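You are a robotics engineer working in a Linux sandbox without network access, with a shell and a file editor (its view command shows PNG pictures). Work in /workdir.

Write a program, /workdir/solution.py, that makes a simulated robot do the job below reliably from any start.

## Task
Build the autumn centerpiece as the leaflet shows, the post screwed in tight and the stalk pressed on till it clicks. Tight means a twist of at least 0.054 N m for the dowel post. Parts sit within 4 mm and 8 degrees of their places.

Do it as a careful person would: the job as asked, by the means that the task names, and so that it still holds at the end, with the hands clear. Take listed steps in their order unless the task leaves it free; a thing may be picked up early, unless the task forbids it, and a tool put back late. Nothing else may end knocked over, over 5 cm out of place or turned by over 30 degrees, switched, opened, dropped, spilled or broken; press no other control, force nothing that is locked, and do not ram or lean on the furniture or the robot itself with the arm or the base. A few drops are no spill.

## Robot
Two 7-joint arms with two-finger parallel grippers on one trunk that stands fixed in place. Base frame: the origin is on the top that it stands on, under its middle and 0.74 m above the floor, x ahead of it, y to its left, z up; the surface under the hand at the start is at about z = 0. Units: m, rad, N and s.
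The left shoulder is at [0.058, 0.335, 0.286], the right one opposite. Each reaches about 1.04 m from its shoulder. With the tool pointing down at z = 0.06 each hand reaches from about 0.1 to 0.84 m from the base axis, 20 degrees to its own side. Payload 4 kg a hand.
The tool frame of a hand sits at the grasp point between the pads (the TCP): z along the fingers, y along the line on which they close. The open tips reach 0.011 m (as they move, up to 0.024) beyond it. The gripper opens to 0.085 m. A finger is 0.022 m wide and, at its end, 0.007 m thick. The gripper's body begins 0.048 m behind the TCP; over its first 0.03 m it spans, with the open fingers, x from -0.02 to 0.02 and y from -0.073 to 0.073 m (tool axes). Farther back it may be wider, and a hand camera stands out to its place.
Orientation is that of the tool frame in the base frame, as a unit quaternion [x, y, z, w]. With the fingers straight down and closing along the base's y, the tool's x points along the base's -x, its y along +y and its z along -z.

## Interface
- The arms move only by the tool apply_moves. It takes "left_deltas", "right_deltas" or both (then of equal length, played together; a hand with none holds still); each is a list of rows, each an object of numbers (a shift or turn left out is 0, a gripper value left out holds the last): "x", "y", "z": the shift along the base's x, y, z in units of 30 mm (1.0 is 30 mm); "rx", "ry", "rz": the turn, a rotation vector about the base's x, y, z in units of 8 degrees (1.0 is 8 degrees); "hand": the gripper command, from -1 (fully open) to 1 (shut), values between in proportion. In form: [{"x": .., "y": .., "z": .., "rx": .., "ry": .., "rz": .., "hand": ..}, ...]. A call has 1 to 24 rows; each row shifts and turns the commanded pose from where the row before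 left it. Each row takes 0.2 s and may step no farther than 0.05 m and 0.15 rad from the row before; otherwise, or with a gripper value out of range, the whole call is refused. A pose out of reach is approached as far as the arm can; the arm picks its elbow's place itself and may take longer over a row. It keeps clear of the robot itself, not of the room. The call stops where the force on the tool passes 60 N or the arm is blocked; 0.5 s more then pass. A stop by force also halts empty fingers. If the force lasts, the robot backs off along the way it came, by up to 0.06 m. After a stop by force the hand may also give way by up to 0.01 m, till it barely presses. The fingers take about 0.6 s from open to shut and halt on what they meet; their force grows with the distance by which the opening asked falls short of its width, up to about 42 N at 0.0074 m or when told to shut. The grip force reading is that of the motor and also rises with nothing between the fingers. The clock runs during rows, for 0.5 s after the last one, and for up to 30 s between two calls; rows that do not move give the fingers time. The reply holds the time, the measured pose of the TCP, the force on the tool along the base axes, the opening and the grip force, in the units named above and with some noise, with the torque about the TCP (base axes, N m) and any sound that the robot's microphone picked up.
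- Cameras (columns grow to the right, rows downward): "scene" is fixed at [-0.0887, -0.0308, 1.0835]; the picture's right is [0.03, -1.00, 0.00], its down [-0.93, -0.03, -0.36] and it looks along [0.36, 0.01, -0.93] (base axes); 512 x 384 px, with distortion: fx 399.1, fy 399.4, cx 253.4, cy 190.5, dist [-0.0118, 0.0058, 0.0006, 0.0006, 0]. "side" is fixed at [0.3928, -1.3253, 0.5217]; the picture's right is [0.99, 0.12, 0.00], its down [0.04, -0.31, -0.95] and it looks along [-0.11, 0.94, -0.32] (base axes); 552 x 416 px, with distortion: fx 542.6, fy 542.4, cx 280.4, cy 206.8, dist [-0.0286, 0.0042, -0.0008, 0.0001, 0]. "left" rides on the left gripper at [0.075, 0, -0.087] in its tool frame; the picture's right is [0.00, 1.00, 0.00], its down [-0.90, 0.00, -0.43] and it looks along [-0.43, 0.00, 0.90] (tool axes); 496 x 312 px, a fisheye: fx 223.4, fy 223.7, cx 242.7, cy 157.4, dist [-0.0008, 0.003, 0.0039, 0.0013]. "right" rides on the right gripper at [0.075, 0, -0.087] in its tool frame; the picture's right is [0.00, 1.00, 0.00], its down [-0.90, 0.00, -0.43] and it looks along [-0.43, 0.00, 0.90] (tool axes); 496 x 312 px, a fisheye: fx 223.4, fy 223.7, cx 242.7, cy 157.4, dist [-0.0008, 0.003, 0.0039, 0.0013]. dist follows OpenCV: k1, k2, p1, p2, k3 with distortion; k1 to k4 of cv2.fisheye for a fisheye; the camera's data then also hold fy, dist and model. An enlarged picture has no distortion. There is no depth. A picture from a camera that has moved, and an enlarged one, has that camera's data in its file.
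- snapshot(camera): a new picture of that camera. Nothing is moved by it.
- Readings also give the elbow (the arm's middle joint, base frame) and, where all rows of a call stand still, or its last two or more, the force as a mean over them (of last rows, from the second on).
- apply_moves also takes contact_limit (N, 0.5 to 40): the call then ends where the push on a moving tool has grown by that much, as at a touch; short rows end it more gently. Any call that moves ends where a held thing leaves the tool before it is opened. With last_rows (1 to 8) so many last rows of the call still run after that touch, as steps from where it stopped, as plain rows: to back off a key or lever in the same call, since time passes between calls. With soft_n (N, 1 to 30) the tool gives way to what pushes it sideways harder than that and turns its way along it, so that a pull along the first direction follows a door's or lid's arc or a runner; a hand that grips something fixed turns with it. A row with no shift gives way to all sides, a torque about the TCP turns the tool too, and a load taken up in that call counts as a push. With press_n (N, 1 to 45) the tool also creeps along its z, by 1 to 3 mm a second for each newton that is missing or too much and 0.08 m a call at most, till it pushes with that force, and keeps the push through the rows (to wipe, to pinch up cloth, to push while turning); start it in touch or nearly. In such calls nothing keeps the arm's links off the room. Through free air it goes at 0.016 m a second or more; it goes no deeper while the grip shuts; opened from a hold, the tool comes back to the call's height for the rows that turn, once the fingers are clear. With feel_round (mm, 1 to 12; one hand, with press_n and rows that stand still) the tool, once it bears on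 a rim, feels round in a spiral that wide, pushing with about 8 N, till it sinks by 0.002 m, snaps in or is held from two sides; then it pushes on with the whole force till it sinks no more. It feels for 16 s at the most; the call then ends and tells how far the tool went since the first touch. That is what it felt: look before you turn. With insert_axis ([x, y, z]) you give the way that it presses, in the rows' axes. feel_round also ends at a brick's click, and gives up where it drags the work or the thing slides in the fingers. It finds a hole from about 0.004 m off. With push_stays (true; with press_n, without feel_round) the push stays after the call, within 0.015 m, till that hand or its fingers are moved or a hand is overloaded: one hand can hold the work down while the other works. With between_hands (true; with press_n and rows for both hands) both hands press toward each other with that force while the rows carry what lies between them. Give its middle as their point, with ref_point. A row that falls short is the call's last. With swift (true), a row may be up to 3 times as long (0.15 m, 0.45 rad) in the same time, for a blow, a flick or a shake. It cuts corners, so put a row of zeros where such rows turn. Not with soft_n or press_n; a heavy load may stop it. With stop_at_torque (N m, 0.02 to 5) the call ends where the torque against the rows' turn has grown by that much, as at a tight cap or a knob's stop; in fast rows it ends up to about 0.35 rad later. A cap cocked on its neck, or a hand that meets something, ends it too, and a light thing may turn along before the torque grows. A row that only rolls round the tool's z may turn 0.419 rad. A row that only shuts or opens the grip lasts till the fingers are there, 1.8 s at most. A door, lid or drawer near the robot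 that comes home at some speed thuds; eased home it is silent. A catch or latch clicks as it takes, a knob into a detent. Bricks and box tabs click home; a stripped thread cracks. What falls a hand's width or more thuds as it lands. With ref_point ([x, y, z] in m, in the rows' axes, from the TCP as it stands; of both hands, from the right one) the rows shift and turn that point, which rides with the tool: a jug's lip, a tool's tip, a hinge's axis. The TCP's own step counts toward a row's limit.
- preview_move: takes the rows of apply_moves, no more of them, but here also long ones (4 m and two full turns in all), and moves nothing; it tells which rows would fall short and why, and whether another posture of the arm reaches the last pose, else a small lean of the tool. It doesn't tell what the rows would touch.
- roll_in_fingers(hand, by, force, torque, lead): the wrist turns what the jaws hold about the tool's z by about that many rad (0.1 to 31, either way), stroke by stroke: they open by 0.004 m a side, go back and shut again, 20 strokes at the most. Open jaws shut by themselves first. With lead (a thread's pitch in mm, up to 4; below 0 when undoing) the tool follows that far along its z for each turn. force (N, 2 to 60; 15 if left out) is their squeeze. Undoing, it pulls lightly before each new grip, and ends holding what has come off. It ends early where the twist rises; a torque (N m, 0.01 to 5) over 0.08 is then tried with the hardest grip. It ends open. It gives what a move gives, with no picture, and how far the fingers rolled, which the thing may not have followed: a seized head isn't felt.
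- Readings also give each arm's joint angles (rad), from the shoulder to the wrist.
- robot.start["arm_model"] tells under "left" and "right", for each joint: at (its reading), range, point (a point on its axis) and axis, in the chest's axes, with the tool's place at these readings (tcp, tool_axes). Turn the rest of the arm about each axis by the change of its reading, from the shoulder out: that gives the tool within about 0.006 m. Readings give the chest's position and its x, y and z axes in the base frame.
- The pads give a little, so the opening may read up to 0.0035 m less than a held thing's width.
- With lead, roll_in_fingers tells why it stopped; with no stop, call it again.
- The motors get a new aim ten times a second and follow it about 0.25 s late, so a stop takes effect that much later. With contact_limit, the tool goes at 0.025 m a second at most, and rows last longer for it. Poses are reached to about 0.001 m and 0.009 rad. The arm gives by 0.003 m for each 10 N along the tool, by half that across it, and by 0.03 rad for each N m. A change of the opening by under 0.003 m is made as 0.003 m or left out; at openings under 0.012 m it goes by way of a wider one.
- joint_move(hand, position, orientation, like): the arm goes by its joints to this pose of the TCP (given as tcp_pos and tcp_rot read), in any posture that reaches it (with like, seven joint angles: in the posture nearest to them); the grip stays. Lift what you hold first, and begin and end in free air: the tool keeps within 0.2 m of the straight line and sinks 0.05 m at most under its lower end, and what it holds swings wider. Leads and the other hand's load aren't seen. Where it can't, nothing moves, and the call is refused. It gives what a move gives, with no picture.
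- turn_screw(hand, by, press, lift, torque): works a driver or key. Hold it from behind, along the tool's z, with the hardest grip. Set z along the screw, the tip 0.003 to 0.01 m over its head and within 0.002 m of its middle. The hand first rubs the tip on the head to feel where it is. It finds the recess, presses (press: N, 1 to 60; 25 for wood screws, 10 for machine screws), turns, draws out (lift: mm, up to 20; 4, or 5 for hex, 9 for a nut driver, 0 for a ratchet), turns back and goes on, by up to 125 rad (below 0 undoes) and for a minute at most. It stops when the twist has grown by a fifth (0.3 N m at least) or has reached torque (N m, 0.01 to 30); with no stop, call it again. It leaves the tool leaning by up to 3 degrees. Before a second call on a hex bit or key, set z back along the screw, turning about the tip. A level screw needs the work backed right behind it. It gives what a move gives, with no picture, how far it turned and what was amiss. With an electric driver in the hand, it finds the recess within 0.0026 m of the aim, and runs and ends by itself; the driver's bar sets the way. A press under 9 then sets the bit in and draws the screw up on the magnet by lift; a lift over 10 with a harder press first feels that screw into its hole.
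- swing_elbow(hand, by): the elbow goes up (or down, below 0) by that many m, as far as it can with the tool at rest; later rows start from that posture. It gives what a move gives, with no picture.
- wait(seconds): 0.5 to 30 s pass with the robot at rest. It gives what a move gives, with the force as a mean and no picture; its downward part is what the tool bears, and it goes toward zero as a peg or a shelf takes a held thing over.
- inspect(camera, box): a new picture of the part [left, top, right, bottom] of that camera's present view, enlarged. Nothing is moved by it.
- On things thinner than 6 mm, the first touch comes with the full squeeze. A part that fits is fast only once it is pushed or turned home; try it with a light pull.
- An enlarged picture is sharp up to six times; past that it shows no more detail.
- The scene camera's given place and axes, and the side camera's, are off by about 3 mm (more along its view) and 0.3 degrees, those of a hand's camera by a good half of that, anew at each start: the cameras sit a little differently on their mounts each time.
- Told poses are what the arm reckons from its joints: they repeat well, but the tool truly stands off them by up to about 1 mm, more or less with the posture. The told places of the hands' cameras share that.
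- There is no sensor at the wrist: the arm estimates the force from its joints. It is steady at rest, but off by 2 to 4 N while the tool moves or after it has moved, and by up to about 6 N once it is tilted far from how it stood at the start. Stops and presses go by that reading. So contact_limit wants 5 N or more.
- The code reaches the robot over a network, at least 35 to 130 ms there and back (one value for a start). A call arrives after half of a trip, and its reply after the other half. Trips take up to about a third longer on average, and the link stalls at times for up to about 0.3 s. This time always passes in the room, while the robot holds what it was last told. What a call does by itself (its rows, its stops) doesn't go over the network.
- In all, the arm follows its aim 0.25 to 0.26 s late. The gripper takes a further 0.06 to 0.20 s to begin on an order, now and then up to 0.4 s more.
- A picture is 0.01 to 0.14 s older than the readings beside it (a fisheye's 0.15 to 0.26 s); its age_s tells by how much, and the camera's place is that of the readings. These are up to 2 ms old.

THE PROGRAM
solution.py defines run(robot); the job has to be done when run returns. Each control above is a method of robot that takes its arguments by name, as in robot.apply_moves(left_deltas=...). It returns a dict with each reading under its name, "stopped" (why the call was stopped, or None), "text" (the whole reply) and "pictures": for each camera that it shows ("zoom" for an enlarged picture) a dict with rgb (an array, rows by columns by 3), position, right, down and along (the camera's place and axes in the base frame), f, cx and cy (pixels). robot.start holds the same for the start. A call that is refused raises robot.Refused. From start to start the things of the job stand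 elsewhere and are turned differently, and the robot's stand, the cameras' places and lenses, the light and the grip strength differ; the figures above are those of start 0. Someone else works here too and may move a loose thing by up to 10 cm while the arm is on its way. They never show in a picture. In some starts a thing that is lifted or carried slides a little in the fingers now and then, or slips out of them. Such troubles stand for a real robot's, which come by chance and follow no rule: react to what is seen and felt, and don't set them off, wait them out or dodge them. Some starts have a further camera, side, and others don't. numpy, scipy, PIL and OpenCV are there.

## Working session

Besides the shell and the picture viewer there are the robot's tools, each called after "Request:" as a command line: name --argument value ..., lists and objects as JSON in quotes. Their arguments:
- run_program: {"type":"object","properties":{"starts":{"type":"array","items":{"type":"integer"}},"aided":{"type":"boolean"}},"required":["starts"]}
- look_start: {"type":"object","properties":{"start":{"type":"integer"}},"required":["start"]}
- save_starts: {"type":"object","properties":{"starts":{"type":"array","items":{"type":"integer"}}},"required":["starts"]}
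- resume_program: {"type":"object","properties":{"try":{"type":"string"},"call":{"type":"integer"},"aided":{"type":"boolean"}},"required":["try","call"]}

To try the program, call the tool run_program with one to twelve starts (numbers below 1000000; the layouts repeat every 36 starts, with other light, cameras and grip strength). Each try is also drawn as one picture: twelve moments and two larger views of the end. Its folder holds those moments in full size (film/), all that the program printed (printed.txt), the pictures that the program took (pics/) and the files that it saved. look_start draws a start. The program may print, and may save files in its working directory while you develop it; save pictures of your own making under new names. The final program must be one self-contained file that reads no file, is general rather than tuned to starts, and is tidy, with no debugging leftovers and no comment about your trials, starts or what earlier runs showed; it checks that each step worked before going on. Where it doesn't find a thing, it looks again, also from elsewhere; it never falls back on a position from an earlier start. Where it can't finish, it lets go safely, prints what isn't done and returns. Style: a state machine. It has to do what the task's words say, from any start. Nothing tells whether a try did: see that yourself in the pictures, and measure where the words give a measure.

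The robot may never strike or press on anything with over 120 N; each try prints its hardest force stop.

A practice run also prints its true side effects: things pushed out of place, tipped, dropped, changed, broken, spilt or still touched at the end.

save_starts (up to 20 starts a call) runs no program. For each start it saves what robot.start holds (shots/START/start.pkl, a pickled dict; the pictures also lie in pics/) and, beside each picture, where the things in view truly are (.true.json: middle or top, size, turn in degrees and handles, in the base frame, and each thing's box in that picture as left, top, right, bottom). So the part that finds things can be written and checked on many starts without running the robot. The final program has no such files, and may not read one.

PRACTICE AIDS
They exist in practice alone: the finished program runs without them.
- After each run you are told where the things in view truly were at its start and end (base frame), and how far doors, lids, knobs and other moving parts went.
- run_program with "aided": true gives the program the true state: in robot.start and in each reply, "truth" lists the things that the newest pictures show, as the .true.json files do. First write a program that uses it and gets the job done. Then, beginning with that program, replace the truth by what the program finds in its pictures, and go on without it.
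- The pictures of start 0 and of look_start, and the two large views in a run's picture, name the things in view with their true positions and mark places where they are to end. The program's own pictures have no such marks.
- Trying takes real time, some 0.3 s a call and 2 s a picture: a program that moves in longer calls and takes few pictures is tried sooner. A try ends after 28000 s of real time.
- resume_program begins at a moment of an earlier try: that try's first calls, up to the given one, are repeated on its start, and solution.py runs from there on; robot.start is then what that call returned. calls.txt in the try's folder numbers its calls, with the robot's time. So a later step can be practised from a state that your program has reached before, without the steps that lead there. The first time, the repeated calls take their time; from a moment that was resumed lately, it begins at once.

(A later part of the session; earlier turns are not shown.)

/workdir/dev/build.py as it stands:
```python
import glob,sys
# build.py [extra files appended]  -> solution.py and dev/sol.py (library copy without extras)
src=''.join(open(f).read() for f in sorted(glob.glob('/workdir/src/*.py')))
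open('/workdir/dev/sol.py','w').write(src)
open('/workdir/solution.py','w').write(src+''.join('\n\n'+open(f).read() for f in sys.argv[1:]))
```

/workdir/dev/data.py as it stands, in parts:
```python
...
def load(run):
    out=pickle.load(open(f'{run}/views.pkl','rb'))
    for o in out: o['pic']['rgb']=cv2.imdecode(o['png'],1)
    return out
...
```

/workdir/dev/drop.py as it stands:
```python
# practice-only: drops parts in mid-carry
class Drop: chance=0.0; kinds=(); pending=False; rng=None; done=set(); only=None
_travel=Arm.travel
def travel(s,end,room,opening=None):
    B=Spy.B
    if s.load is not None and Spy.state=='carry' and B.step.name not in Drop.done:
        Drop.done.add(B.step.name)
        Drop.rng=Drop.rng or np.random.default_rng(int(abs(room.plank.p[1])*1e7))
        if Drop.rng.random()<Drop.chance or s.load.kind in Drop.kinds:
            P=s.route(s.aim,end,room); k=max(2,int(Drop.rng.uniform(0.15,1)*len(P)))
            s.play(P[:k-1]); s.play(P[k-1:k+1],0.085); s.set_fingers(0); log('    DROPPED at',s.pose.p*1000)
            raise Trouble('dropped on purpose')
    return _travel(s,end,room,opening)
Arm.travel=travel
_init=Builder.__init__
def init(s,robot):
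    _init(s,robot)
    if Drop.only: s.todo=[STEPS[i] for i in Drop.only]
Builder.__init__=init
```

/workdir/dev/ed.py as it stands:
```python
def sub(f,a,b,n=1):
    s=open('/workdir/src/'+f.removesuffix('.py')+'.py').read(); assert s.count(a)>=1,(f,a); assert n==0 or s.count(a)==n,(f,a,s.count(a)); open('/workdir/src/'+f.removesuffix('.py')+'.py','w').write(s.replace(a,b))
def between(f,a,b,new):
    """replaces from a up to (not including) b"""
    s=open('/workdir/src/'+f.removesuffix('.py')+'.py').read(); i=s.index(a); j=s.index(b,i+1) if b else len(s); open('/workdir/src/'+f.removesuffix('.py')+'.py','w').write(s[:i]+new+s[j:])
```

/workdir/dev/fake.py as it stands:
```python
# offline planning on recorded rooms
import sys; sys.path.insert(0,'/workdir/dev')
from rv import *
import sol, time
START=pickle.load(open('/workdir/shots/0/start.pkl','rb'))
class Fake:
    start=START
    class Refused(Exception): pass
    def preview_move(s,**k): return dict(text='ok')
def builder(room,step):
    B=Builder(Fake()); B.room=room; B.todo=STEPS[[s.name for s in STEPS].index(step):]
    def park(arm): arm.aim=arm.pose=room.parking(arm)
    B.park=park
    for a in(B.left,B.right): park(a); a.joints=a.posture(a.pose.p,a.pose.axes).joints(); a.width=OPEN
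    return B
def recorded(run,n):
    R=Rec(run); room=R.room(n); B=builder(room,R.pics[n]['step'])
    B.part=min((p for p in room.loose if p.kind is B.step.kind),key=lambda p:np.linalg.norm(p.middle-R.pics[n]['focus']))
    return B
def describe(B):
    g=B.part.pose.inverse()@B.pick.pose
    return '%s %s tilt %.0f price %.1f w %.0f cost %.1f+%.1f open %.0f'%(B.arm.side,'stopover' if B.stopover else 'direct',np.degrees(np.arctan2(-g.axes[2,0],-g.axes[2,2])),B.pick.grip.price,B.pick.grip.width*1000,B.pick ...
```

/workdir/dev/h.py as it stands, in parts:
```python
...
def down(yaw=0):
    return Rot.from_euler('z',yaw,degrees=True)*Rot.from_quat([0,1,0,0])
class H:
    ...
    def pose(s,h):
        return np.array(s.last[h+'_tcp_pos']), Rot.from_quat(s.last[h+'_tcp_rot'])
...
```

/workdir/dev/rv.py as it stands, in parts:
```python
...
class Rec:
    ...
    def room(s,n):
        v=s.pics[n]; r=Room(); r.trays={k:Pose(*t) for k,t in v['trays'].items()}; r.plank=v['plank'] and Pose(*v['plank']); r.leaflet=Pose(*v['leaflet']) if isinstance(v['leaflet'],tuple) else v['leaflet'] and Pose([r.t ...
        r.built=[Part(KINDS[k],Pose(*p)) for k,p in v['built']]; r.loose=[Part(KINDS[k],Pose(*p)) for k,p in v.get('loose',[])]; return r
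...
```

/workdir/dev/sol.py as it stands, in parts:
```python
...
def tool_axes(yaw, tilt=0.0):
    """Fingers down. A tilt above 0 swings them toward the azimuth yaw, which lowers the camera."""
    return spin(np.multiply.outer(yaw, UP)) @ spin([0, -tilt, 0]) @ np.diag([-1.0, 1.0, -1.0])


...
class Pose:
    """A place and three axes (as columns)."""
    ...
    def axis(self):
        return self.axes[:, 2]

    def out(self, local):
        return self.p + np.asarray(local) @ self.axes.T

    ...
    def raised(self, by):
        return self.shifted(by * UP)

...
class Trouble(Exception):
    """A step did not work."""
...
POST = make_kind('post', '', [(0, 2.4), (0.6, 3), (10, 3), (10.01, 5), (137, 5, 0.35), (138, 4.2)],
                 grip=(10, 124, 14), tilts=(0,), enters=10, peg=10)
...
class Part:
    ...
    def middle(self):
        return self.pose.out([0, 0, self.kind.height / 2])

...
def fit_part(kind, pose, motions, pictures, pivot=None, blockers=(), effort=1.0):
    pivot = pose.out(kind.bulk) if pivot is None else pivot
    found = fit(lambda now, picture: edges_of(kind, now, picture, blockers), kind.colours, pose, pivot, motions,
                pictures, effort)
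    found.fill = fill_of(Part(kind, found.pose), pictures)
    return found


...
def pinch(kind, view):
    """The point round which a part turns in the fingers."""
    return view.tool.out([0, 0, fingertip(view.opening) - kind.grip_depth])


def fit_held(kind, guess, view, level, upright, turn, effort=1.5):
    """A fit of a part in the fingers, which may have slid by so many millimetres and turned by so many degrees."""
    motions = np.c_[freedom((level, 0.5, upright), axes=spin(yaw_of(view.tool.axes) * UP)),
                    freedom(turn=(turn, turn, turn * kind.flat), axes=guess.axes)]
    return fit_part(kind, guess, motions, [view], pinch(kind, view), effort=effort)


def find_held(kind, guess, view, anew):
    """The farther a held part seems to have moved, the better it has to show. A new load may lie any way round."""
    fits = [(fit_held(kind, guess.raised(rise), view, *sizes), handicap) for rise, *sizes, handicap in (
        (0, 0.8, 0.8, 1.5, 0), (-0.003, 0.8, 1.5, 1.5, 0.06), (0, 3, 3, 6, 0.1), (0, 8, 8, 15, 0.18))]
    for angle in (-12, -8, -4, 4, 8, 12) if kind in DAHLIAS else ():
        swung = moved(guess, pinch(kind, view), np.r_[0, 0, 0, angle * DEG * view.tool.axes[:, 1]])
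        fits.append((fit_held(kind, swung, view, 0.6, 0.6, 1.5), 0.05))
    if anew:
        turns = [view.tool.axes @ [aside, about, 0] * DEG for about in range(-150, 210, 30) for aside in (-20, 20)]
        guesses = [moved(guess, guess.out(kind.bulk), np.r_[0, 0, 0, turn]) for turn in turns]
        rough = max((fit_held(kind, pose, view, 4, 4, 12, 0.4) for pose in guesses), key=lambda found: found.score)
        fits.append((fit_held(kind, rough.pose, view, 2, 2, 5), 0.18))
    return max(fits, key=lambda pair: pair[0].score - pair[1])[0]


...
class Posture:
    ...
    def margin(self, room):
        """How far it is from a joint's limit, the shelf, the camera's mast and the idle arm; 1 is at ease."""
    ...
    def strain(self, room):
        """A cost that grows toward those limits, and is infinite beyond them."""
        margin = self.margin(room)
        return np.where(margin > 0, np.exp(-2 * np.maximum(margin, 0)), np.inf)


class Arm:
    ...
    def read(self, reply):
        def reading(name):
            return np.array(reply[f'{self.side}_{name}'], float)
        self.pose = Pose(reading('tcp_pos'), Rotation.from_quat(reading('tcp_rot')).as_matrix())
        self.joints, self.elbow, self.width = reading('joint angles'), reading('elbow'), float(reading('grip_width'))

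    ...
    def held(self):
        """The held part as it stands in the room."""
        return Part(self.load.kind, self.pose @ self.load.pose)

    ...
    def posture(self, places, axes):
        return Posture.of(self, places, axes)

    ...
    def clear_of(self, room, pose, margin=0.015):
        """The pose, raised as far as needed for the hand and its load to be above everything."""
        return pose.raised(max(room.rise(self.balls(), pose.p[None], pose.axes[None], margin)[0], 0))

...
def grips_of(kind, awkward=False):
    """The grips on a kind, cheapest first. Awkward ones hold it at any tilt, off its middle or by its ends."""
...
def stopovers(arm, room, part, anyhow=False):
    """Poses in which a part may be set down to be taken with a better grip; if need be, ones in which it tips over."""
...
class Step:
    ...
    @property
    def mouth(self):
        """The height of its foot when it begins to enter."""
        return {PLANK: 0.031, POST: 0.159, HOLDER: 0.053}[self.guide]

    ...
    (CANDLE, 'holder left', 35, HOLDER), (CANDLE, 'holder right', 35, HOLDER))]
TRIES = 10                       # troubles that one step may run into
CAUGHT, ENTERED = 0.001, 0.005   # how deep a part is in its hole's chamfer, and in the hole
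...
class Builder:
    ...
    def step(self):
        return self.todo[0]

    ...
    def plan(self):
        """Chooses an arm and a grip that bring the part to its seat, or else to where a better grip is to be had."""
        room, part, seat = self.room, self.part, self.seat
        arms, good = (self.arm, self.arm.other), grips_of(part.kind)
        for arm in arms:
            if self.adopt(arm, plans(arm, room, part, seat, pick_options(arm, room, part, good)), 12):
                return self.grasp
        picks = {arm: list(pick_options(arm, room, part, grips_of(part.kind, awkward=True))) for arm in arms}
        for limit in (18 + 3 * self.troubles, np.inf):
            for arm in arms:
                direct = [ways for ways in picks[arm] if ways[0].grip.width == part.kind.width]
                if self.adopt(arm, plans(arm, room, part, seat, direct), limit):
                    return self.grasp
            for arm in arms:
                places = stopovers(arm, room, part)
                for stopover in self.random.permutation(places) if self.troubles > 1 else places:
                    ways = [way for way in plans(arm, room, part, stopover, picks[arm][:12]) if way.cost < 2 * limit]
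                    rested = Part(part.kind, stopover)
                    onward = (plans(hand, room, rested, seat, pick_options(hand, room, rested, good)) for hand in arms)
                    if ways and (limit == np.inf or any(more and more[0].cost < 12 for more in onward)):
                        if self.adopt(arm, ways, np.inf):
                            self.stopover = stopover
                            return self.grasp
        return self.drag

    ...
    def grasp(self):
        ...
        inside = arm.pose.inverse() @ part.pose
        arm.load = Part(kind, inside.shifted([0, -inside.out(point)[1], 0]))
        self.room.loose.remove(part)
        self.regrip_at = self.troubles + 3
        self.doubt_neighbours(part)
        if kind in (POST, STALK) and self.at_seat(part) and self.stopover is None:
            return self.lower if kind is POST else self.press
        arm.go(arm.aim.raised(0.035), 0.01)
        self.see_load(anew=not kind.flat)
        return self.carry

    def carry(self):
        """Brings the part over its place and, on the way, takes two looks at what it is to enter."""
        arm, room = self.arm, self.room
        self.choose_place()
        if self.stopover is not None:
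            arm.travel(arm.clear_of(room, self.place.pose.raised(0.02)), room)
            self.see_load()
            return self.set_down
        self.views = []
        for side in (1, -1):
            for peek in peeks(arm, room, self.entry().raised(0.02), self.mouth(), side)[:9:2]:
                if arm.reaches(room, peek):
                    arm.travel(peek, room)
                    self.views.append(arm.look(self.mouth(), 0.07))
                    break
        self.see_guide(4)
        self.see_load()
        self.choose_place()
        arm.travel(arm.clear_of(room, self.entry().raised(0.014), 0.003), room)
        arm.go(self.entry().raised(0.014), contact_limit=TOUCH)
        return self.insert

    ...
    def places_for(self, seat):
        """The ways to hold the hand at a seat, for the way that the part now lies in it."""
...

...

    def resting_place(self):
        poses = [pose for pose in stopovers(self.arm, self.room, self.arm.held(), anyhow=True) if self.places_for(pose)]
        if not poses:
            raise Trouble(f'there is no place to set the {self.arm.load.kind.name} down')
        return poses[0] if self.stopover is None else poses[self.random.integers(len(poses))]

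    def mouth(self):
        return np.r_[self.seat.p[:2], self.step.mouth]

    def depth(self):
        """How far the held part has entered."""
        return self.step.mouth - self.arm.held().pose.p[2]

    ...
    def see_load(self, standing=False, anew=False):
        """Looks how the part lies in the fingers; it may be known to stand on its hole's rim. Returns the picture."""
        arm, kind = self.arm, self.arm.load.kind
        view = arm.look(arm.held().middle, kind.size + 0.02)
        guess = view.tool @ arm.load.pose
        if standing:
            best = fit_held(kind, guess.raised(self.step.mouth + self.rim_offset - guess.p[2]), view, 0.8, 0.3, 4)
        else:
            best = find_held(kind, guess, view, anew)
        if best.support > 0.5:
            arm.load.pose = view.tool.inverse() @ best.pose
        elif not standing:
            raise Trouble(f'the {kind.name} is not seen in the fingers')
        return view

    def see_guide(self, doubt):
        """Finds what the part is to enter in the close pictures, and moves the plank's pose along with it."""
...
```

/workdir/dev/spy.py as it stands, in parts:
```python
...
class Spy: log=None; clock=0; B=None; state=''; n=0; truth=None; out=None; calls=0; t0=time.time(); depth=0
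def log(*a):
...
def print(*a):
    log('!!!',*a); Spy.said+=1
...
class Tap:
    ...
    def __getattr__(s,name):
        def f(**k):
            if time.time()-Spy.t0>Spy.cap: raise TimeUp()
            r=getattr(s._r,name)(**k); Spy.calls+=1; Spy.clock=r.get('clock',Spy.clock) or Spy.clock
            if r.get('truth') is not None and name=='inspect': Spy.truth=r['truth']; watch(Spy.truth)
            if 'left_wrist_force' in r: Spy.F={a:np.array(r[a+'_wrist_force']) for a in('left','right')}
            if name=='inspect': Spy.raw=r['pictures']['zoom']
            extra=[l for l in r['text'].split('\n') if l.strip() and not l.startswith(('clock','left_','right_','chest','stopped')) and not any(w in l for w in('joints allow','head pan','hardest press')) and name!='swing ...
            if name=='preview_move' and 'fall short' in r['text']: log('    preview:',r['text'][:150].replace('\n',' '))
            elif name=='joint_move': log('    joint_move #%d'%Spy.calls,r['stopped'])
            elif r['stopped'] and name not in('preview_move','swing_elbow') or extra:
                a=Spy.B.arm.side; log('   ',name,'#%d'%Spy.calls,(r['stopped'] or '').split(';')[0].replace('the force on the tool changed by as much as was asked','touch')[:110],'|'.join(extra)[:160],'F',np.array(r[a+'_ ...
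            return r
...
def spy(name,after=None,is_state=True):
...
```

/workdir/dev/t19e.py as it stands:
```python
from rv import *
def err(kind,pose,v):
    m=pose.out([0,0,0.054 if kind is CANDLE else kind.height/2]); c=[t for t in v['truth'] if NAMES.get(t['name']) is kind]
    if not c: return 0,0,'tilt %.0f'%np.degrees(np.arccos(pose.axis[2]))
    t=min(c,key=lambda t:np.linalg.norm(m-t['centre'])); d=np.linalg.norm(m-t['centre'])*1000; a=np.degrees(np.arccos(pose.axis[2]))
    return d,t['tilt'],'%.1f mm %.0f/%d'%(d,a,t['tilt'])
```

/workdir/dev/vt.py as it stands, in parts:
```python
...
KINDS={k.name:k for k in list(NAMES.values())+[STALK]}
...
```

```bash
cd /workdir; grep -v preview runs/027_start47/log.txt | cut -c1-190 | sed -n '/== cream/,$p' | head -90
```

```text
  675 == cream pumpkin at post #417 real 666
  693     locate cream pumpkin pics [93, 94] 1.15(1.09)+0.68 err [ 0.2  0.4 -0.8] tilt 0/0
  693     plan left  tilt 20 price 1.5 w 38 cost 2.4+0.6 open 53 drop 0 #429
  716     load d[-0.3 -0.0  0.2] 0.5deg cream pumpkin pics [97] 1.22(1.22)+0.44 err [ 0.3  0.3 -1.1] tilt 1/1
  727     guide post pics [98, 99] 0.80(0.80)+0.50 err [ 0.1  0.5 -0.8] tilt 0/0
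  727     load d[ 0.1  0.0 -0.1] 0.2deg cream pumpkin pics [100] 1.21(1.21)+0.35 err [-0.2  0.1 -1.0] tilt 0/1
  731     load d[ 0.1 -0.0 -0.0] 0.1deg cream pumpkin pics [101] 1.23(1.23)+0.43 err [ 0.5  0.5 -0.7] tilt 0/1
  731     guide post pics [98, 99, 101] 0.83(0.80)+0.50 err [ 0.1  0.6 -0.9] tilt 0/0
  736     insert foot z 149.5 F [-1.2 -0.1  0.6] w 37.2 #454
  739     lower foot z 117.8 F [-1.5 -0.8  1.3] w 37.2 #456
  763     FAILED cream pumpkin pics [103, 104] 1.33(1.26)+0.65 err [-1.0 -0.3 -0.0] tilt 0/0
  763 !!! check: the cream pumpkin does not sit
  763    recover #470
  766 == cream pumpkin at post #472 real 748
  772     locate cream pumpkin pics [105, 106] 1.16(1.23)+0.63 err [-0.9 -0.5 -0.1] tilt 1/0
  772     plan right  tilt 20 price 0.0 w 38 cost 2.1+1.2 open 53 drop 0 #481
  794     load d[-0.1  0.3 -0.3] 1.2deg cream pumpkin pics [109] 1.29(1.29)+0.51 err [ 0.2 -1.0 -0.0] tilt 1/1
  804     guide post pics [110, 111] 0.86(0.84)+0.50 err [ 0.6  0.1 -0.9] tilt 0/0
  804     load d[ 0.1  0.0 -0.1] 0.2deg cream pumpkin pics [112] 1.26(1.26)+0.51 err [ 0.8 -0.3 -0.6] tilt 0/0
  808     load d[-0.0  0.1 -0.0] 0.2deg cream pumpkin pics [113] 1.26(1.26)+0.52 err [ 0.3 -0.7 -0.1] tilt 0/0
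  808     guide post pics [110, 111, 113] 0.84(0.82)+0.50 err [ 0.6 -0.0 -0.8] tilt 0/0
  813     insert foot z 150.0 F [1.0 0.0 0.4] w 36.8 #506
  816     lower foot z 121.8 F [-0.4  0.7 -0.2] w 36.8 #508
  824     FAILED cream pumpkin pics [115, 116] 1.43(1.41)+0.79 err [-0.4 -0.3 -0.8] tilt 0/0
  824 !!! check: the cream pumpkin does not sit
  824    recover #516
  827 == cream pumpkin at post #518 real 805
  832     locate cream pumpkin pics [117, 118] 1.22(1.35)+0.79 err [-0.4 -0.4 -1.1] tilt 0/0
  832     plan right  tilt 20 price 0.0 w 38 cost 2.1+1.2 open 53 drop 0 #526
  845     load d[-0.5 -0.1 -0.5] 0.5deg cream pumpkin pics [121] 1.24(1.24)+0.50 err [ 0.5 -0.6 -0.6] tilt 1/1
  853     guide post pics [122, 123] 0.85(0.85)+0.50 err [ 0.8  0.2 -0.2] tilt 0/0
  853     load d[-0.2  0.0  0.1] 0.1deg cream pumpkin pics [124] 1.24(1.24)+0.54 err [-0.5 -0.6 -0.4] tilt 0/0
  857     load d[-0.1  0.0  0.1] 0.0deg cream pumpkin pics [125] 1.26(1.26)+0.54 err [-0.7 -0.1 -0.8] tilt 0/0
  857     guide post pics [122, 123, 125] 0.84(0.84)+0.50 err [ 0.8  0.1 -0.2] tilt 0/0
  862     insert foot z 149.7 F [-3.3 -0.2  0.8] w 37.6 #548
  865     lower foot z 117.7 F [-3.2  0.2  0.3] w 37.6 #550
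  873     FAILED cream pumpkin pics [127, 128] 1.42(1.38)+0.78 err [ 0.9 -0.3 -0.2] tilt 0/0
  873 !!! check: the cream pumpkin does not sit
  873    recover #558
  876 == cream pumpkin at post #560 real 858
  881     locate cream pumpkin pics [129, 130] 1.25(1.37)+0.79 err [ 0.7 -0.3 -0.4] tilt 0/0
  881     plan right  tilt 20 price 0.0 w 38 cost 2.2+1.2 open 53 drop 0 #568
  893     load d[-0.5 -0.0 -0.5] 0.2deg cream pumpkin pics [133] 1.34(1.34)+0.48 err [-0.0 -0.1  0.1] tilt 0/0
  901     guide post pics [134, 135] 0.83(0.78)+0.50 err [ 0.1  0.5 -0.7] tilt 0/0
  901     load d[-0.0 -0.0 -0.0] 0.1deg cream pumpkin pics [136] 1.20(1.20)+0.26 err [-0.1  0.1 -0.7] tilt 0/0
  905     load d[ 0.1 -0.0 -0.1] 0.0deg cream pumpkin pics [137] 1.19(1.19)+0.24 err [ 0.2 -0.1 -0.3] tilt 0/0
  905     guide post pics [134, 135, 137] 0.82(0.78)+0.50 err [-0.0  0.5 -0.7] tilt 0/0
  910     insert foot z 149.6 F [-0.1 -0.6  0.5] w 37.6 #589
  914     lower foot z 117.4 F [ 0.1 -1.0  0.5] w 37.6 #591
  916     check cream pumpkin pics [138] 1.26(1.26)+0.42 err [-0.2  1.4  1.2] tilt 1/0
  916 == stalk at post #594 real 906
  925     locate stalk pics [139, 140] 1.57(1.54)+0.93 at [ 434.0 -270.4   16.9] tilt 94
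  925     plan right  tilt -90 price 2.1 w 15 cost 4.5+4.8 open 37 drop 0 #603
  946     load d[2.2 0.4 1.1] 49.2deg stalk pics [143] 0.72(0.72)+0.53 at [ 433.5 -268.2   63.4] tilt 45
  965     guide post pics [144, 145] 0.87(0.86)+0.50 err [-0.5  0.4  0.1] tilt 0/0
  965     load d[-0.0  0.1 -0.2] 0.3deg stalk pics [146] 0.69(0.69)+0.96 at [287.7 -54.7 194.0] tilt 1
  970     load d[ 1.5 -0.9 -1.3] 1.8deg stalk pics [147] 0.82(0.82)+0.97 at [275.7  11.5 190.6] tilt 2
  970     guide post pics [144, 145, 147] 0.87(0.86)+0.50 err [-0.5  0.4  0.0] tilt 0/0
  974     apply_moves #633 stopped in row 13 (right hand): touch  F [-1.3  2.3  0.8] z 180.8
  976     load d[-0.2  0.4  0.4] 0.8deg stalk pics [148] 0.88(0.88)+0.98 at [276.8  12.3 179.7] tilt 1
  976     guide post pics [144, 145, 148] 0.87(0.86)+0.50 err [-0.5  0.4  0.0] tilt 0/0
  979     apply_moves #637 stopped in row 8 (right hand): touch  F [ 0.8  1.1 -1.0] z 190.7
  980     load d[ 0.6  0.1 -0.8] 0.1deg stalk pics [149] 0.86(0.86)+0.98 at [278.3  10.5 190.5] tilt 1
  980     guide post pics [144, 145, 149] 0.87(0.86)+0.50 err [-0.5  0.4  0.0] tilt 0/0
  985     apply_moves #641 stopped in row 13 (right hand): touch  F [1.0 1.7 1.2] z 180.9
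  986     load d[ 0.4 -0.0 -0.4] 0.1deg stalk pics [150] 0.88(0.88)+0.98 at [274.8  12.5 181.9] tilt 0
  986     guide post pics [144, 145, 150] 0.87(0.86)+0.50 err [-0.5  0.4  0.0] tilt 0/0
  989     apply_moves #645 stopped in row 6 (right hand): touch  F [-0.4  0.0 -0.6] z 190.6
  990     load d[ 0.2 -0.0 -0.3] 0.2deg stalk pics [151] 0.87(0.87)+0.98 at [277.8   9.9 191.5] tilt 1
  990     guide post pics [144, 145, 151] 0.87(0.86)+0.50 err [-0.5  0.4  0.0] tilt 0/0
  994     apply_moves #649 stopped in row 12 (right hand): touch  F [0.0 1.0 0.6] z 181.1
  995     load d[-0.5  0.0  0.4] 0.1deg stalk pics [152] 0.90(0.90)+0.98 at [276.6  13.1 181.2] tilt 0
  995     guide post pics [144, 145, 152] 0.87(0.86)+0.50 err [-0.5  0.4  0.0] tilt 0/0
  998     apply_moves #653 stopped in row 6 (right hand): touch  F [-0.9  1.2 -0.1] z 190.3
  999     load d[-0.0  0.0  0.0] 0.1deg stalk pics [153] 0.91(0.91)+0.98 at [277.9   9.5 190.5] tilt 0
  999     guide post pics [144, 145, 153] 0.87(0.86)+0.50 err [-0.5  0.4  0.0] tilt 0/0
 1002     apply_moves #657 stopped in row 7 (right hand): touch  F [0.9 1.2 1.6] z 189.1
 1003     load d[-0.1 -0.0  0.1] 0.0deg stalk pics [154] 0.89(0.89)+0.98 at [277.2  11.1 188.9] tilt 0
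 1003     guide post pics [144, 145, 154] 0.87(0.86)+0.50 err [-0.5  0.4  0.0] tilt 0/0
 1008     apply_moves #661 stopped in row 13 (right hand): touch  F [-0.2  3.1 -0.3] z 180.6
 1009     load d[ 1.1  0.0 -0.9] 0.1deg stalk pics [155] 0.87(0.87)+0.98 at [274.9  10.4 181.6] tilt 0
 1009     guide post pics [144, 145, 155] 0.87(0.86)+0.50 err [-0.5  0.4  0.0] tilt 0/0
 1013     apply_moves #665 stopped in row 12 (right hand): touch  F [ 0.1  1.0 -0.3] z 180.6
 1014     load d[ 0.5 -0.0 -0.7] 0.3deg stalk pics [156] 0.89(0.89)+0.98 at [273.9  12.8 182.4] tilt 1
 1014     guide post pics [144, 145, 156] 0.87(0.86)+0.50 err [-0.5  0.4  0.0] tilt 0/0
 1017     apply_moves #669 stopped in row 5 (right hand): touch  F [ 1.1  1.2 -0.5] z 190.5
 1018     load d[ 0.9 -0.0 -0.9] 0.8deg stalk pics [157] 0.94(0.94)+0.98 at [277.4   9.7 193.6] tilt 1
 1018     guide post pics [144, 145, 157] 0.87(0.86)+0.50 err [-0.5  0.4  0.0] tilt 0/0
 1022     apply_moves #673 stopped in row 6 (right hand): touch  F [-0.3  0.1  0.2] z 188.0
 1023     load d[ 1.7  0.0 -1.6] 0.1deg stalk pics [158] 0.90(0.90)+0.98 at [278.3  13.7 193.5] tilt 0
```

```bash
cd /workdir; python3 dev/rv.py 027_start47 139,140,142,143,146,147,148,153 4; grep -v preview runs/027_start47/log.txt | cut -c1-190 | tail -48 | head -30
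```

```text
 1008     apply_moves #661 stopped in row 13 (right hand): touch  F [-0.2  3.1 -0.3] z 180.6
 1009     load d[ 1.1  0.0 -0.9] 0.1deg stalk pics [155] 0.87(0.87)+0.98 at [274.9  10.4 181.6] tilt 0
 1009     guide post pics [144, 145, 155] 0.87(0.86)+0.50 err [-0.5  0.4  0.0] tilt 0/0
 1013     apply_moves #665 stopped in row 12 (right hand): touch  F [ 0.1  1.0 -0.3] z 180.6
 1014     load d[ 0.5 -0.0 -0.7] 0.3deg stalk pics [156] 0.89(0.89)+0.98 at [273.9  12.8 182.4] tilt 1
 1014     guide post pics [144, 145, 156] 0.87(0.86)+0.50 err [-0.5  0.4  0.0] tilt 0/0
 1017     apply_moves #669 stopped in row 5 (right hand): touch  F [ 1.1  1.2 -0.5] z 190.5
 1018     load d[ 0.9 -0.0 -0.9] 0.8deg stalk pics [157] 0.94(0.94)+0.98 at [277.4   9.7 193.6] tilt 1
 1018     guide post pics [144, 145, 157] 0.87(0.86)+0.50 err [-0.5  0.4  0.0] tilt 0/0
 1022     apply_moves #673 stopped in row 6 (right hand): touch  F [-0.3  0.1  0.2] z 188.0
 1023     load d[ 1.7  0.0 -1.6] 0.1deg stalk pics [158] 0.90(0.90)+0.98 at [278.3  13.7 193.5] tilt 0
 1023     guide post pics [144, 145, 158] 0.87(0.86)+0.50 err [-0.5  0.4  0.0] tilt 0/0
 1024     apply_moves #676 stopped in row 2 (right hand): touch  F [0.0 1.6 0.0] z 188.9
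 1024 !!! insert: the right arm was stopped on its way: stopped in row 2 (right hand): the force on the tool changed by as much as was asked; the commanded pose now lies on the row's line, a
 1024    recover #676
 1027 !!! carry: there is no place to set the stalk down
 1027    recover #678
 1032 !!! carry: there is no place to set the stalk down
 1032    recover #680
 1036 !!! recover: there is no place to set the stalk down
 1036    recover #682
 1040 !!! recover: there is no place to set the stalk down
 1040    recover #684
 1045 !!! recover: there is no place to set the stalk down
 1045    recover #686
 1049 !!! recover: there is no place to set the stalk down
 1049    recover #688
 1053 !!! recover: there is no place to set the stalk down
 1053    recover #690
 1056 !!! recover: there is no place to set the stalk down
```

View /workdir/m.png

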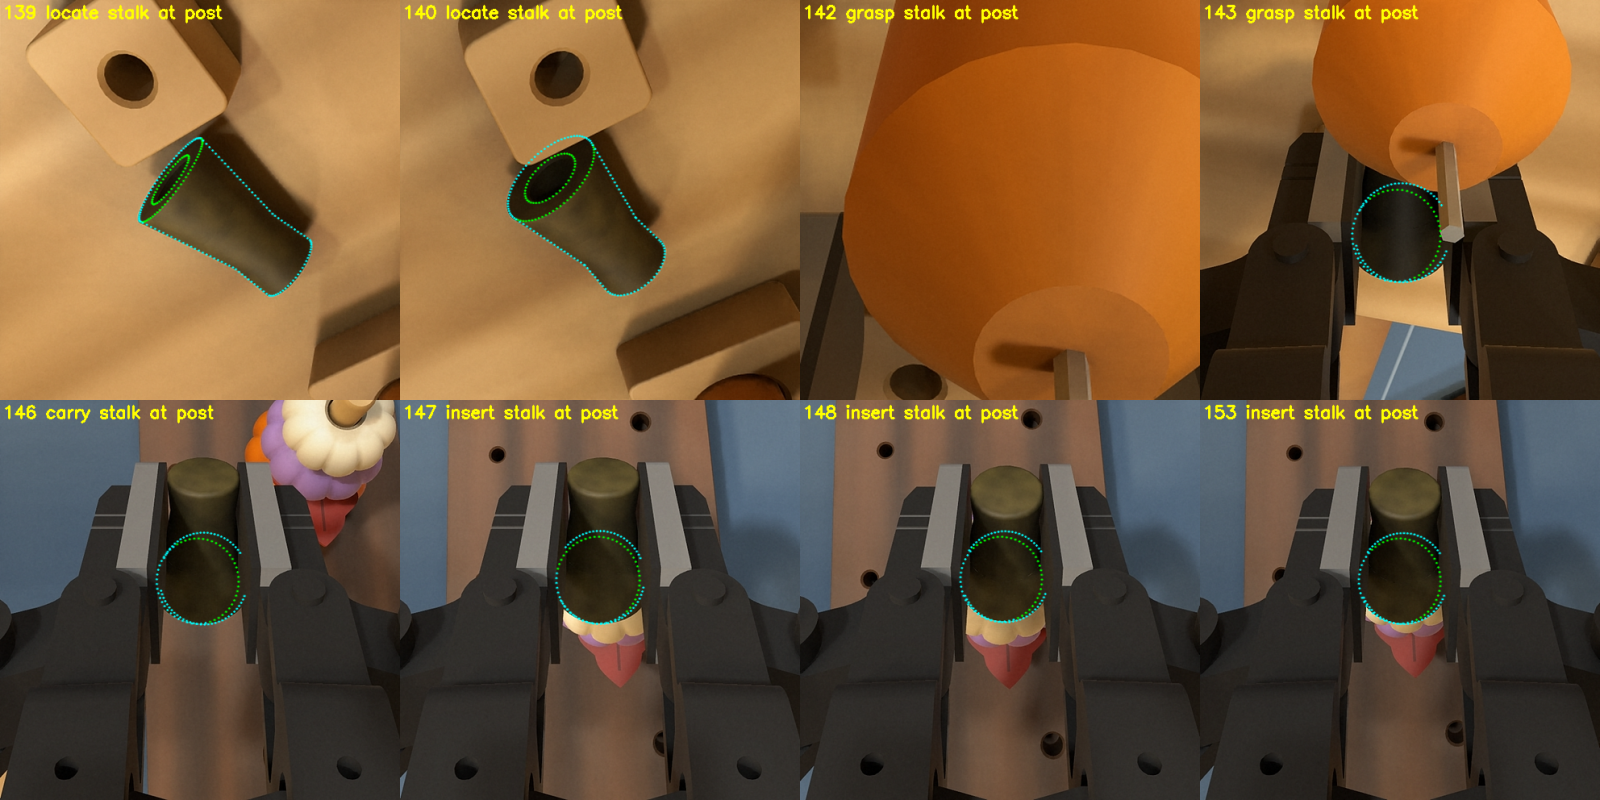

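```bash
cd /workdir/dev; cat > t22.py <<'EOF'
# plans at all recorded locate moments
from fake import *
for d in sorted(glob.glob(f'/workdir/runs/{sys.argv[1]}*'))[int(sys.argv[2])::2]:
    R=Rec(d)
    for f in R.fits:
        if f['tag']=='locate':
            n=f['pics'][-1]; room=R.room(n); B=builder(room,R.pics[n]['step']); kind=KINDS[f['kind']]
            B.arm=B.left if R.pics[n]['side']=='left' else B.right
            B.part=min((p for p in room.loose if p.kind is kind),key=lambda p:np.linalg.norm(p.middle-R.pics[n]['focus'])); B.part.pose=Pose(*f['pose'])
            t=time.time(); r=B.plan()
            if r==B.drag: print(d[-7:],n,kind.name,'| drag',flush=True); continue
            m=[float(B.arm.posture(p.p,p.axes).margin(room)) for p in (B.pick.pose,B.place.pose)]
            print(d[-7:],n,kind.name,'|',describe(B),'margins %.2f %.2f'%tuple(m),flush=True)
EOF
cd ..; python3 dev/build.py; cd dev; (python3 t22.py 027 0 > /tmp/b0.txt 2>&1 &  python3 t22.py 027 1 > /tmp/b1.txt 2>&1; wait); cat /tmp/b0.txt /tmp/b1.txt > /tmp/before.txt; wc -l /tmp/before.txt; awk '$NF<0.25 || $(NF-1)<0.25' /tmp/before.txt
```

```text
217 /tmp/before.txt
start48 40 orange pumpkin | left direct tilt 32 price 2.7 w 58 cost 10.9+0.7 open 73 margins 0.03 4.21
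start48 86 stalk | right direct tilt 90 price 4.2 w 15 cost 6.5+3.7 open 37 margins 0.24 2.81
start48 92 stalk | right direct tilt 75 price 4.8 w 15 cost 7.8+4.0 open 37 margins 0.01 2.54
start48 282 red dahlia | left direct tilt 40 price 0.9 w 41 cost 3.8+0.1 open 52 margins 0.13 2.56
start48 288 red dahlia | left direct tilt 65 price 3.9 w 41 cost 6.5+2.8 open 52 margins 0.01 1.09
start50 95 cone | left direct tilt 20 price 0.3 w 42 cost 1.7+1.3 open 57 margins 0.05 1.33
start50 128 yellow dahlia | right direct tilt 30 price 0.3 w 41 cost 1.5+0.4 open 52 margins 0.02 1.25
start54 60 lilac pumpkin | right direct tilt 30 price 0.3 w 48 cost 2.2+0.8 open 63 margins 0.21 3.05
start54 111 cone | left direct tilt 65 price 9.2 w 42 cost 11.3+5.3 open 57 margins 1.29 0.00
start56 34 large leaf | left direct tilt -24 price 0.0 w 48 cost 3.3+3.4 open 57 margins 0.71 0.19
start56 141 holder | right direct tilt 40 price 2.4 w 34 cost 4.6+1.2 open 50 margins 0.03 1.75
start56 151 yellow dahlia | right direct tilt 40 price 0.9 w 41 cost 0.9+1.6 open 52 margins 3.63 0.16
start47 37 large leaf | left direct tilt -24 price 0.0 w 48 cost 2.7+4.0 open 64 margins 0.51 0.07
start47 46 large leaf | left direct tilt -24 price 0.0 w 48 cost 2.6+4.0 open 64 margins 0.54 0.06
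start47 52 large leaf | left direct tilt -24 price 0.0 w 48 cost 2.8+4.0 open 64 margins 0.52 0.06
start47 58 large leaf | left direct tilt -24 price 0.0 w 48 cost 3.4+4.0 open 64 margins 0.43 0.06
start47 140 stalk | right direct tilt -90 price 2.1 w 15 cost 4.5+4.8 open 37 margins 0.91 0.22
start49 121 cone | left direct tilt 65 price 3.9 w 42 cost 5.9+7.3 open 57 margins 0.15 0.49
start51 24 large leaf | left direct tilt -24 price 0.0 w 48 cost 2.8+3.4 open 64 margins 0.68 0.24
start53 103 holder | right direct tilt 40 price 2.4 w 34 cost 4.2+2.5 open 50 margins 0.21 0.41
```

```bash
cd /workdir/dev; python3 - <<'EOF'
from ed import *
sub('e_arm','''        """A cost that grows toward those limits, and is infinite beyond them."""
        margin = self.margin(room)
        return np.where(margin > 0, np.exp(-2 * np.maximum(margin, 0)), np.inf)
''','''        """A cost that grows toward those limits, and is infinite a little beyond them."""
        margin = np.maximum(self.margin(room), -0.2)
        return np.where(margin > -0.2, np.exp(-2 * margin) + 2 * np.exp(-10 * margin), np.inf)
''')
sub('g_job',"""        arms, good = (self.arm, self.arm.other), grips_of(part.kind)
""","""        arms = (self.arm.other, self.arm) if self.troubles % 4 == 3 else (self.arm, self.arm.other)
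        good = grips_of(part.kind)
""")
sub('d2_find',"""def fit_held(kind, guess, view, level, upright, turn, effort=1.5):""","""def fit_held(kind, guess, view, room, level, upright, turn, effort=1.5):""")
sub('d2_find',"""    return fit_part(kind, guess, motions, [view], pinch(kind, view), effort=effort)
""","""    blockers = [part for part in room.loose + room.built if part.kind is not kind and part.kind is not POST
                and part.middle[2] + part.kind.size > guess.out(kind.bulk)[2]
                and np.linalg.norm(part.middle - view.camera.p) < part.kind.size + 0.12]
    return fit_part(kind, guess, motions, [view], pinch(kind, view), blockers, effort)
""")
sub('d2_find',"def find_held(kind, guess, view, anew):","def find_held(kind, guess, view, room, anew):")
sub('d2_find',"""    fits = [(fit_held(kind, guess.raised(rise), view, *sizes), handicap) for""","""    fits = [(fit_held(kind, guess.raised(rise), view, room, *sizes), handicap) for""")
sub('d2_find',"fit_held(kind, swung, view, 0.6","fit_held(kind, swung, view, room, 0.6")
sub('d2_find',"""        rough = max((fit_held(kind, pose, view, 4, 4, 12, 0.4) for pose in guesses), key=lambda found: found.score)
        fits.append((fit_held(kind, rough.pose, view, 2, 2, 5), 0.18))
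""","""        rough = [fit_held(kind, pose, view, room, 4, 4, 12, 0.4) for pose in guesses]
        fits.append((fit_held(kind, max(rough, key=lambda found: found.score).pose, view, room, 2, 2, 5), 0.18))
""")
sub('g_job',"""            best = fit_held(kind, guess.raised(self.step.mouth + self.rim_offset - guess.p[2]), view, 0.8, 0.3, 4)
        else:
            best = find_held(kind, guess, view, anew)
""","""            guess = guess.raised(self.step.mouth + self.rim_offset - guess.p[2])
            best = fit_held(kind, guess, view, self.room, 0.8, 0.3, 4)
        else:
            best = find_held(kind, guess, view, self.room, anew and not kind.flat)
""")
sub('g_job',"self.see_load(anew=not kind.flat)","self.see_load(anew=True)")
sub('g_job',"""            self.see_load()
            return self.set_down""","""            self.see_load(anew=True)
            return self.set_down""")
sub('g_job',"""        self.see_guide(4)
        self.see_load()
""","""        self.see_guide(4)
        self.see_load(anew=True)
""")
between('g_job',"    def resting_place(self):","    def mouth(self):",'''    def resting_place(self):
        """Where to set the held part down; failing all else, just as it hangs in fingers that point down."""
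        arm, room = self.arm, self.room
        hanging = [arm.clear_of(room, Pose(place, tool_axes(yaw)), 0.002) @ arm.load.pose
                   for place in free_places(arm, room, None, 3) for yaw in np.arange(4) * np.pi / 2]
        for poses in (stopovers(arm, room, arm.held(), anyhow=True), hanging):
            poses = [pose for pose in poses if self.places_for(pose)]
            if poses:
                return poses[0] if self.stopover is None else poses[self.random.integers(len(poses))]
        raise Trouble(f'there is no place to set the {arm.load.kind.name} down')

''')
sub('g_job',"TRIES = 10 ","TRIES = 14 ")
EOF
cd ..; python3 dev/build.py; cd dev; (python3 t22.py 027 0 > /tmp/b0.txt 2>&1 &  python3 t22.py 027 1 > /tmp/b1.txt 2>&1; wait); cat /tmp/b0.txt /tmp/b1.txt > /tmp/after.txt; python3 - <<'EOF'
a=open('/tmp/before.txt').read().split('\n'); b=open('/tmp/after.txt').read().split('\n')
for x,y in zip(a,b):
    if not x or 'drag' in x and 'drag' in y: continue
    p,q=x.split('|')[1].split(),y.split('|')[1].split()
    if p[:2]!=q[:2] or min(map(float,q[-2:]))<0.25: print(x,'\n'+' '*len(x.split('|')[0])+'|'+y.split('|')[1])
EOF
```

```text
start48 40 orange pumpkin | left direct tilt 32 price 2.7 w 58 cost 10.9+0.7 open 73 margins 0.03 4.21 
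                          | right direct tilt -24 price 0.0 w 58 cost 1.1+1.0 open 73 margins 0.51 0.93
start48 92 stalk | right direct tilt 75 price 4.8 w 15 cost 7.8+4.0 open 37 margins 0.01 2.54 
                 | left direct tilt -75 price 2.4 w 15 cost 4.3+4.2 open 37 margins 1.71 1.13
start48 282 red dahlia | left direct tilt 40 price 0.9 w 41 cost 3.8+0.1 open 52 margins 0.13 2.56 
                       | left direct tilt 40 price 0.9 w 41 cost 4.5+0.1 open 52 margins 0.13 2.56
start48 288 red dahlia | left direct tilt 65 price 3.9 w 41 cost 6.5+2.8 open 52 margins 0.01 1.09 
                       | left direct tilt -65 price 5.1 w 41 cost 8.5+1.0 open 52 margins 0.04 0.39
start50 95 cone | left direct tilt 20 price 0.3 w 42 cost 1.7+1.3 open 57 margins 0.05 1.33 
                | left direct tilt 20 price 0.3 w 42 cost 1.9+1.3 open 57 margins 0.23 1.33
start54 111 cone | left direct tilt 65 price 9.2 w 42 cost 11.3+5.3 open 57 margins 1.29 0.00 
                 | left direct tilt 65 price 3.9 w 42 cost 6.3+10.2 open 57 margins 1.24 -0.01
start56 34 large leaf | left direct tilt -24 price 0.0 w 48 cost 3.3+3.4 open 57 margins 0.71 0.19 
                      | left direct tilt -24 price 0.0 w 48 cost 3.3+3.7 open 57 margins 0.71 0.19
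start47 140 stalk | right direct tilt -90 price 2.1 w 15 cost 4.5+4.8 open 37 margins 0.91 0.22 
                  | right direct tilt -90 price 2.1 w 15 cost 4.5+5.0 open 37 margins 0.91 0.22
start49 121 cone | left direct tilt 65 price 3.9 w 42 cost 5.9+7.3 open 57 margins 0.15 0.49 
                 | right direct tilt 55 price 2.7 w 42 cost 11.5+1.8 open 57 margins 0.13 0.49
start53 103 holder | right direct tilt 40 price 2.4 w 34 cost 4.2+2.5 open 50 margins 0.21 0.41 
                   | right direct tilt 40 price 2.4 w 34 cost 4.5+2.5 open 50 margins 0.21 0.41
```

```bash
cd /workdir/dev; cat > t23.py <<'EOF'
from rv import *
from t19e import err
import time
tot=0;T=0
for d in sorted(glob.glob(f'/workdir/runs/{sys.argv[1]}*'))[int(sys.argv[2])::2]:
    R=Rec(d)
    for f in R.fits:
        if f['tag'].startswith('load') and f['state'] in('grasp','carry'):
            n=f['pics'][-1]; P=R[n]; kind=KINDS[f['kind']]; room=R.room(n)
            if kind.flat: continue
            t=time.time(); b=find_held(kind,P.load.pose,P,room,True); T+=time.time()-t; tot+=1
            old=Pose(*f['pose']); da=np.degrees(np.arccos(min(1,old.axis@b.pose.axis))); dp=np.linalg.norm(old.p-b.pose.p)*1000
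            if da>2.5 or dp>2: print(d[-7:],n,f['state'],kind.name,'changed %.1f mm %.0f deg'%(dp,da),'old %.2f'%(f['support']+.6*f['fill']),err(kind,old,P.v)[2],'new %.2f'%b.score,err(kind,b.pose,P.v)[2],flush=True)
            R.cache.clear()
print(tot,'fits, %.2f s each'%(T/tot))
EOF
(OMP_NUM_THREADS=1 python3 t23.py 027 0 > /tmp/b0.txt 2>&1 &  OMP_NUM_THREADS=1 python3 t23.py 027 1 > /tmp/b1.txt 2>&1; wait); cat /tmp/b0.txt /tmp/b1.txt
```

```text
190 fits, 1.11 s each
start47 143 grasp stalk changed 3.3 mm 49 deg old 1.03 tilt 45 new 1.14 tilt 94
start47 146 carry stalk changed 2.7 mm 49 deg old 1.27 tilt 1 new 1.82 tilt 49
146 fits, 1.16 s each
```

```bash
cd /workdir; sed -i 's/^TRIES=6/TRIES=9/' dev/spy.py; python3 - <<'EOF'
import re
s=open('/workdir/dev/spy.py').read()
s=s.replace("""if name=='preview_move' and 'fall short' in r['text']: log('    preview:',r['text'][:150].replace('\\n',' '))""","""if name=='preview_move' and 'fall short' in r['text']:
                if Spy.clock!=getattr(Spy,'pv',0): log('    preview:',r['text'][:150].replace('\\n',' '))
                Spy.pv=Spy.clock""")
open('/workdir/dev/spy.py','w').write(s)
EOF
echo 'Drop.chance=0.15; Spy.cap=4500' > /tmp/cfg.py; python3 dev/build.py dev/spy.py dev/drop.py /tmp/cfg.py; python3 -c "import ast;ast.parse(open('/workdir/solution.py').read())"
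```

```text
(no output)
```

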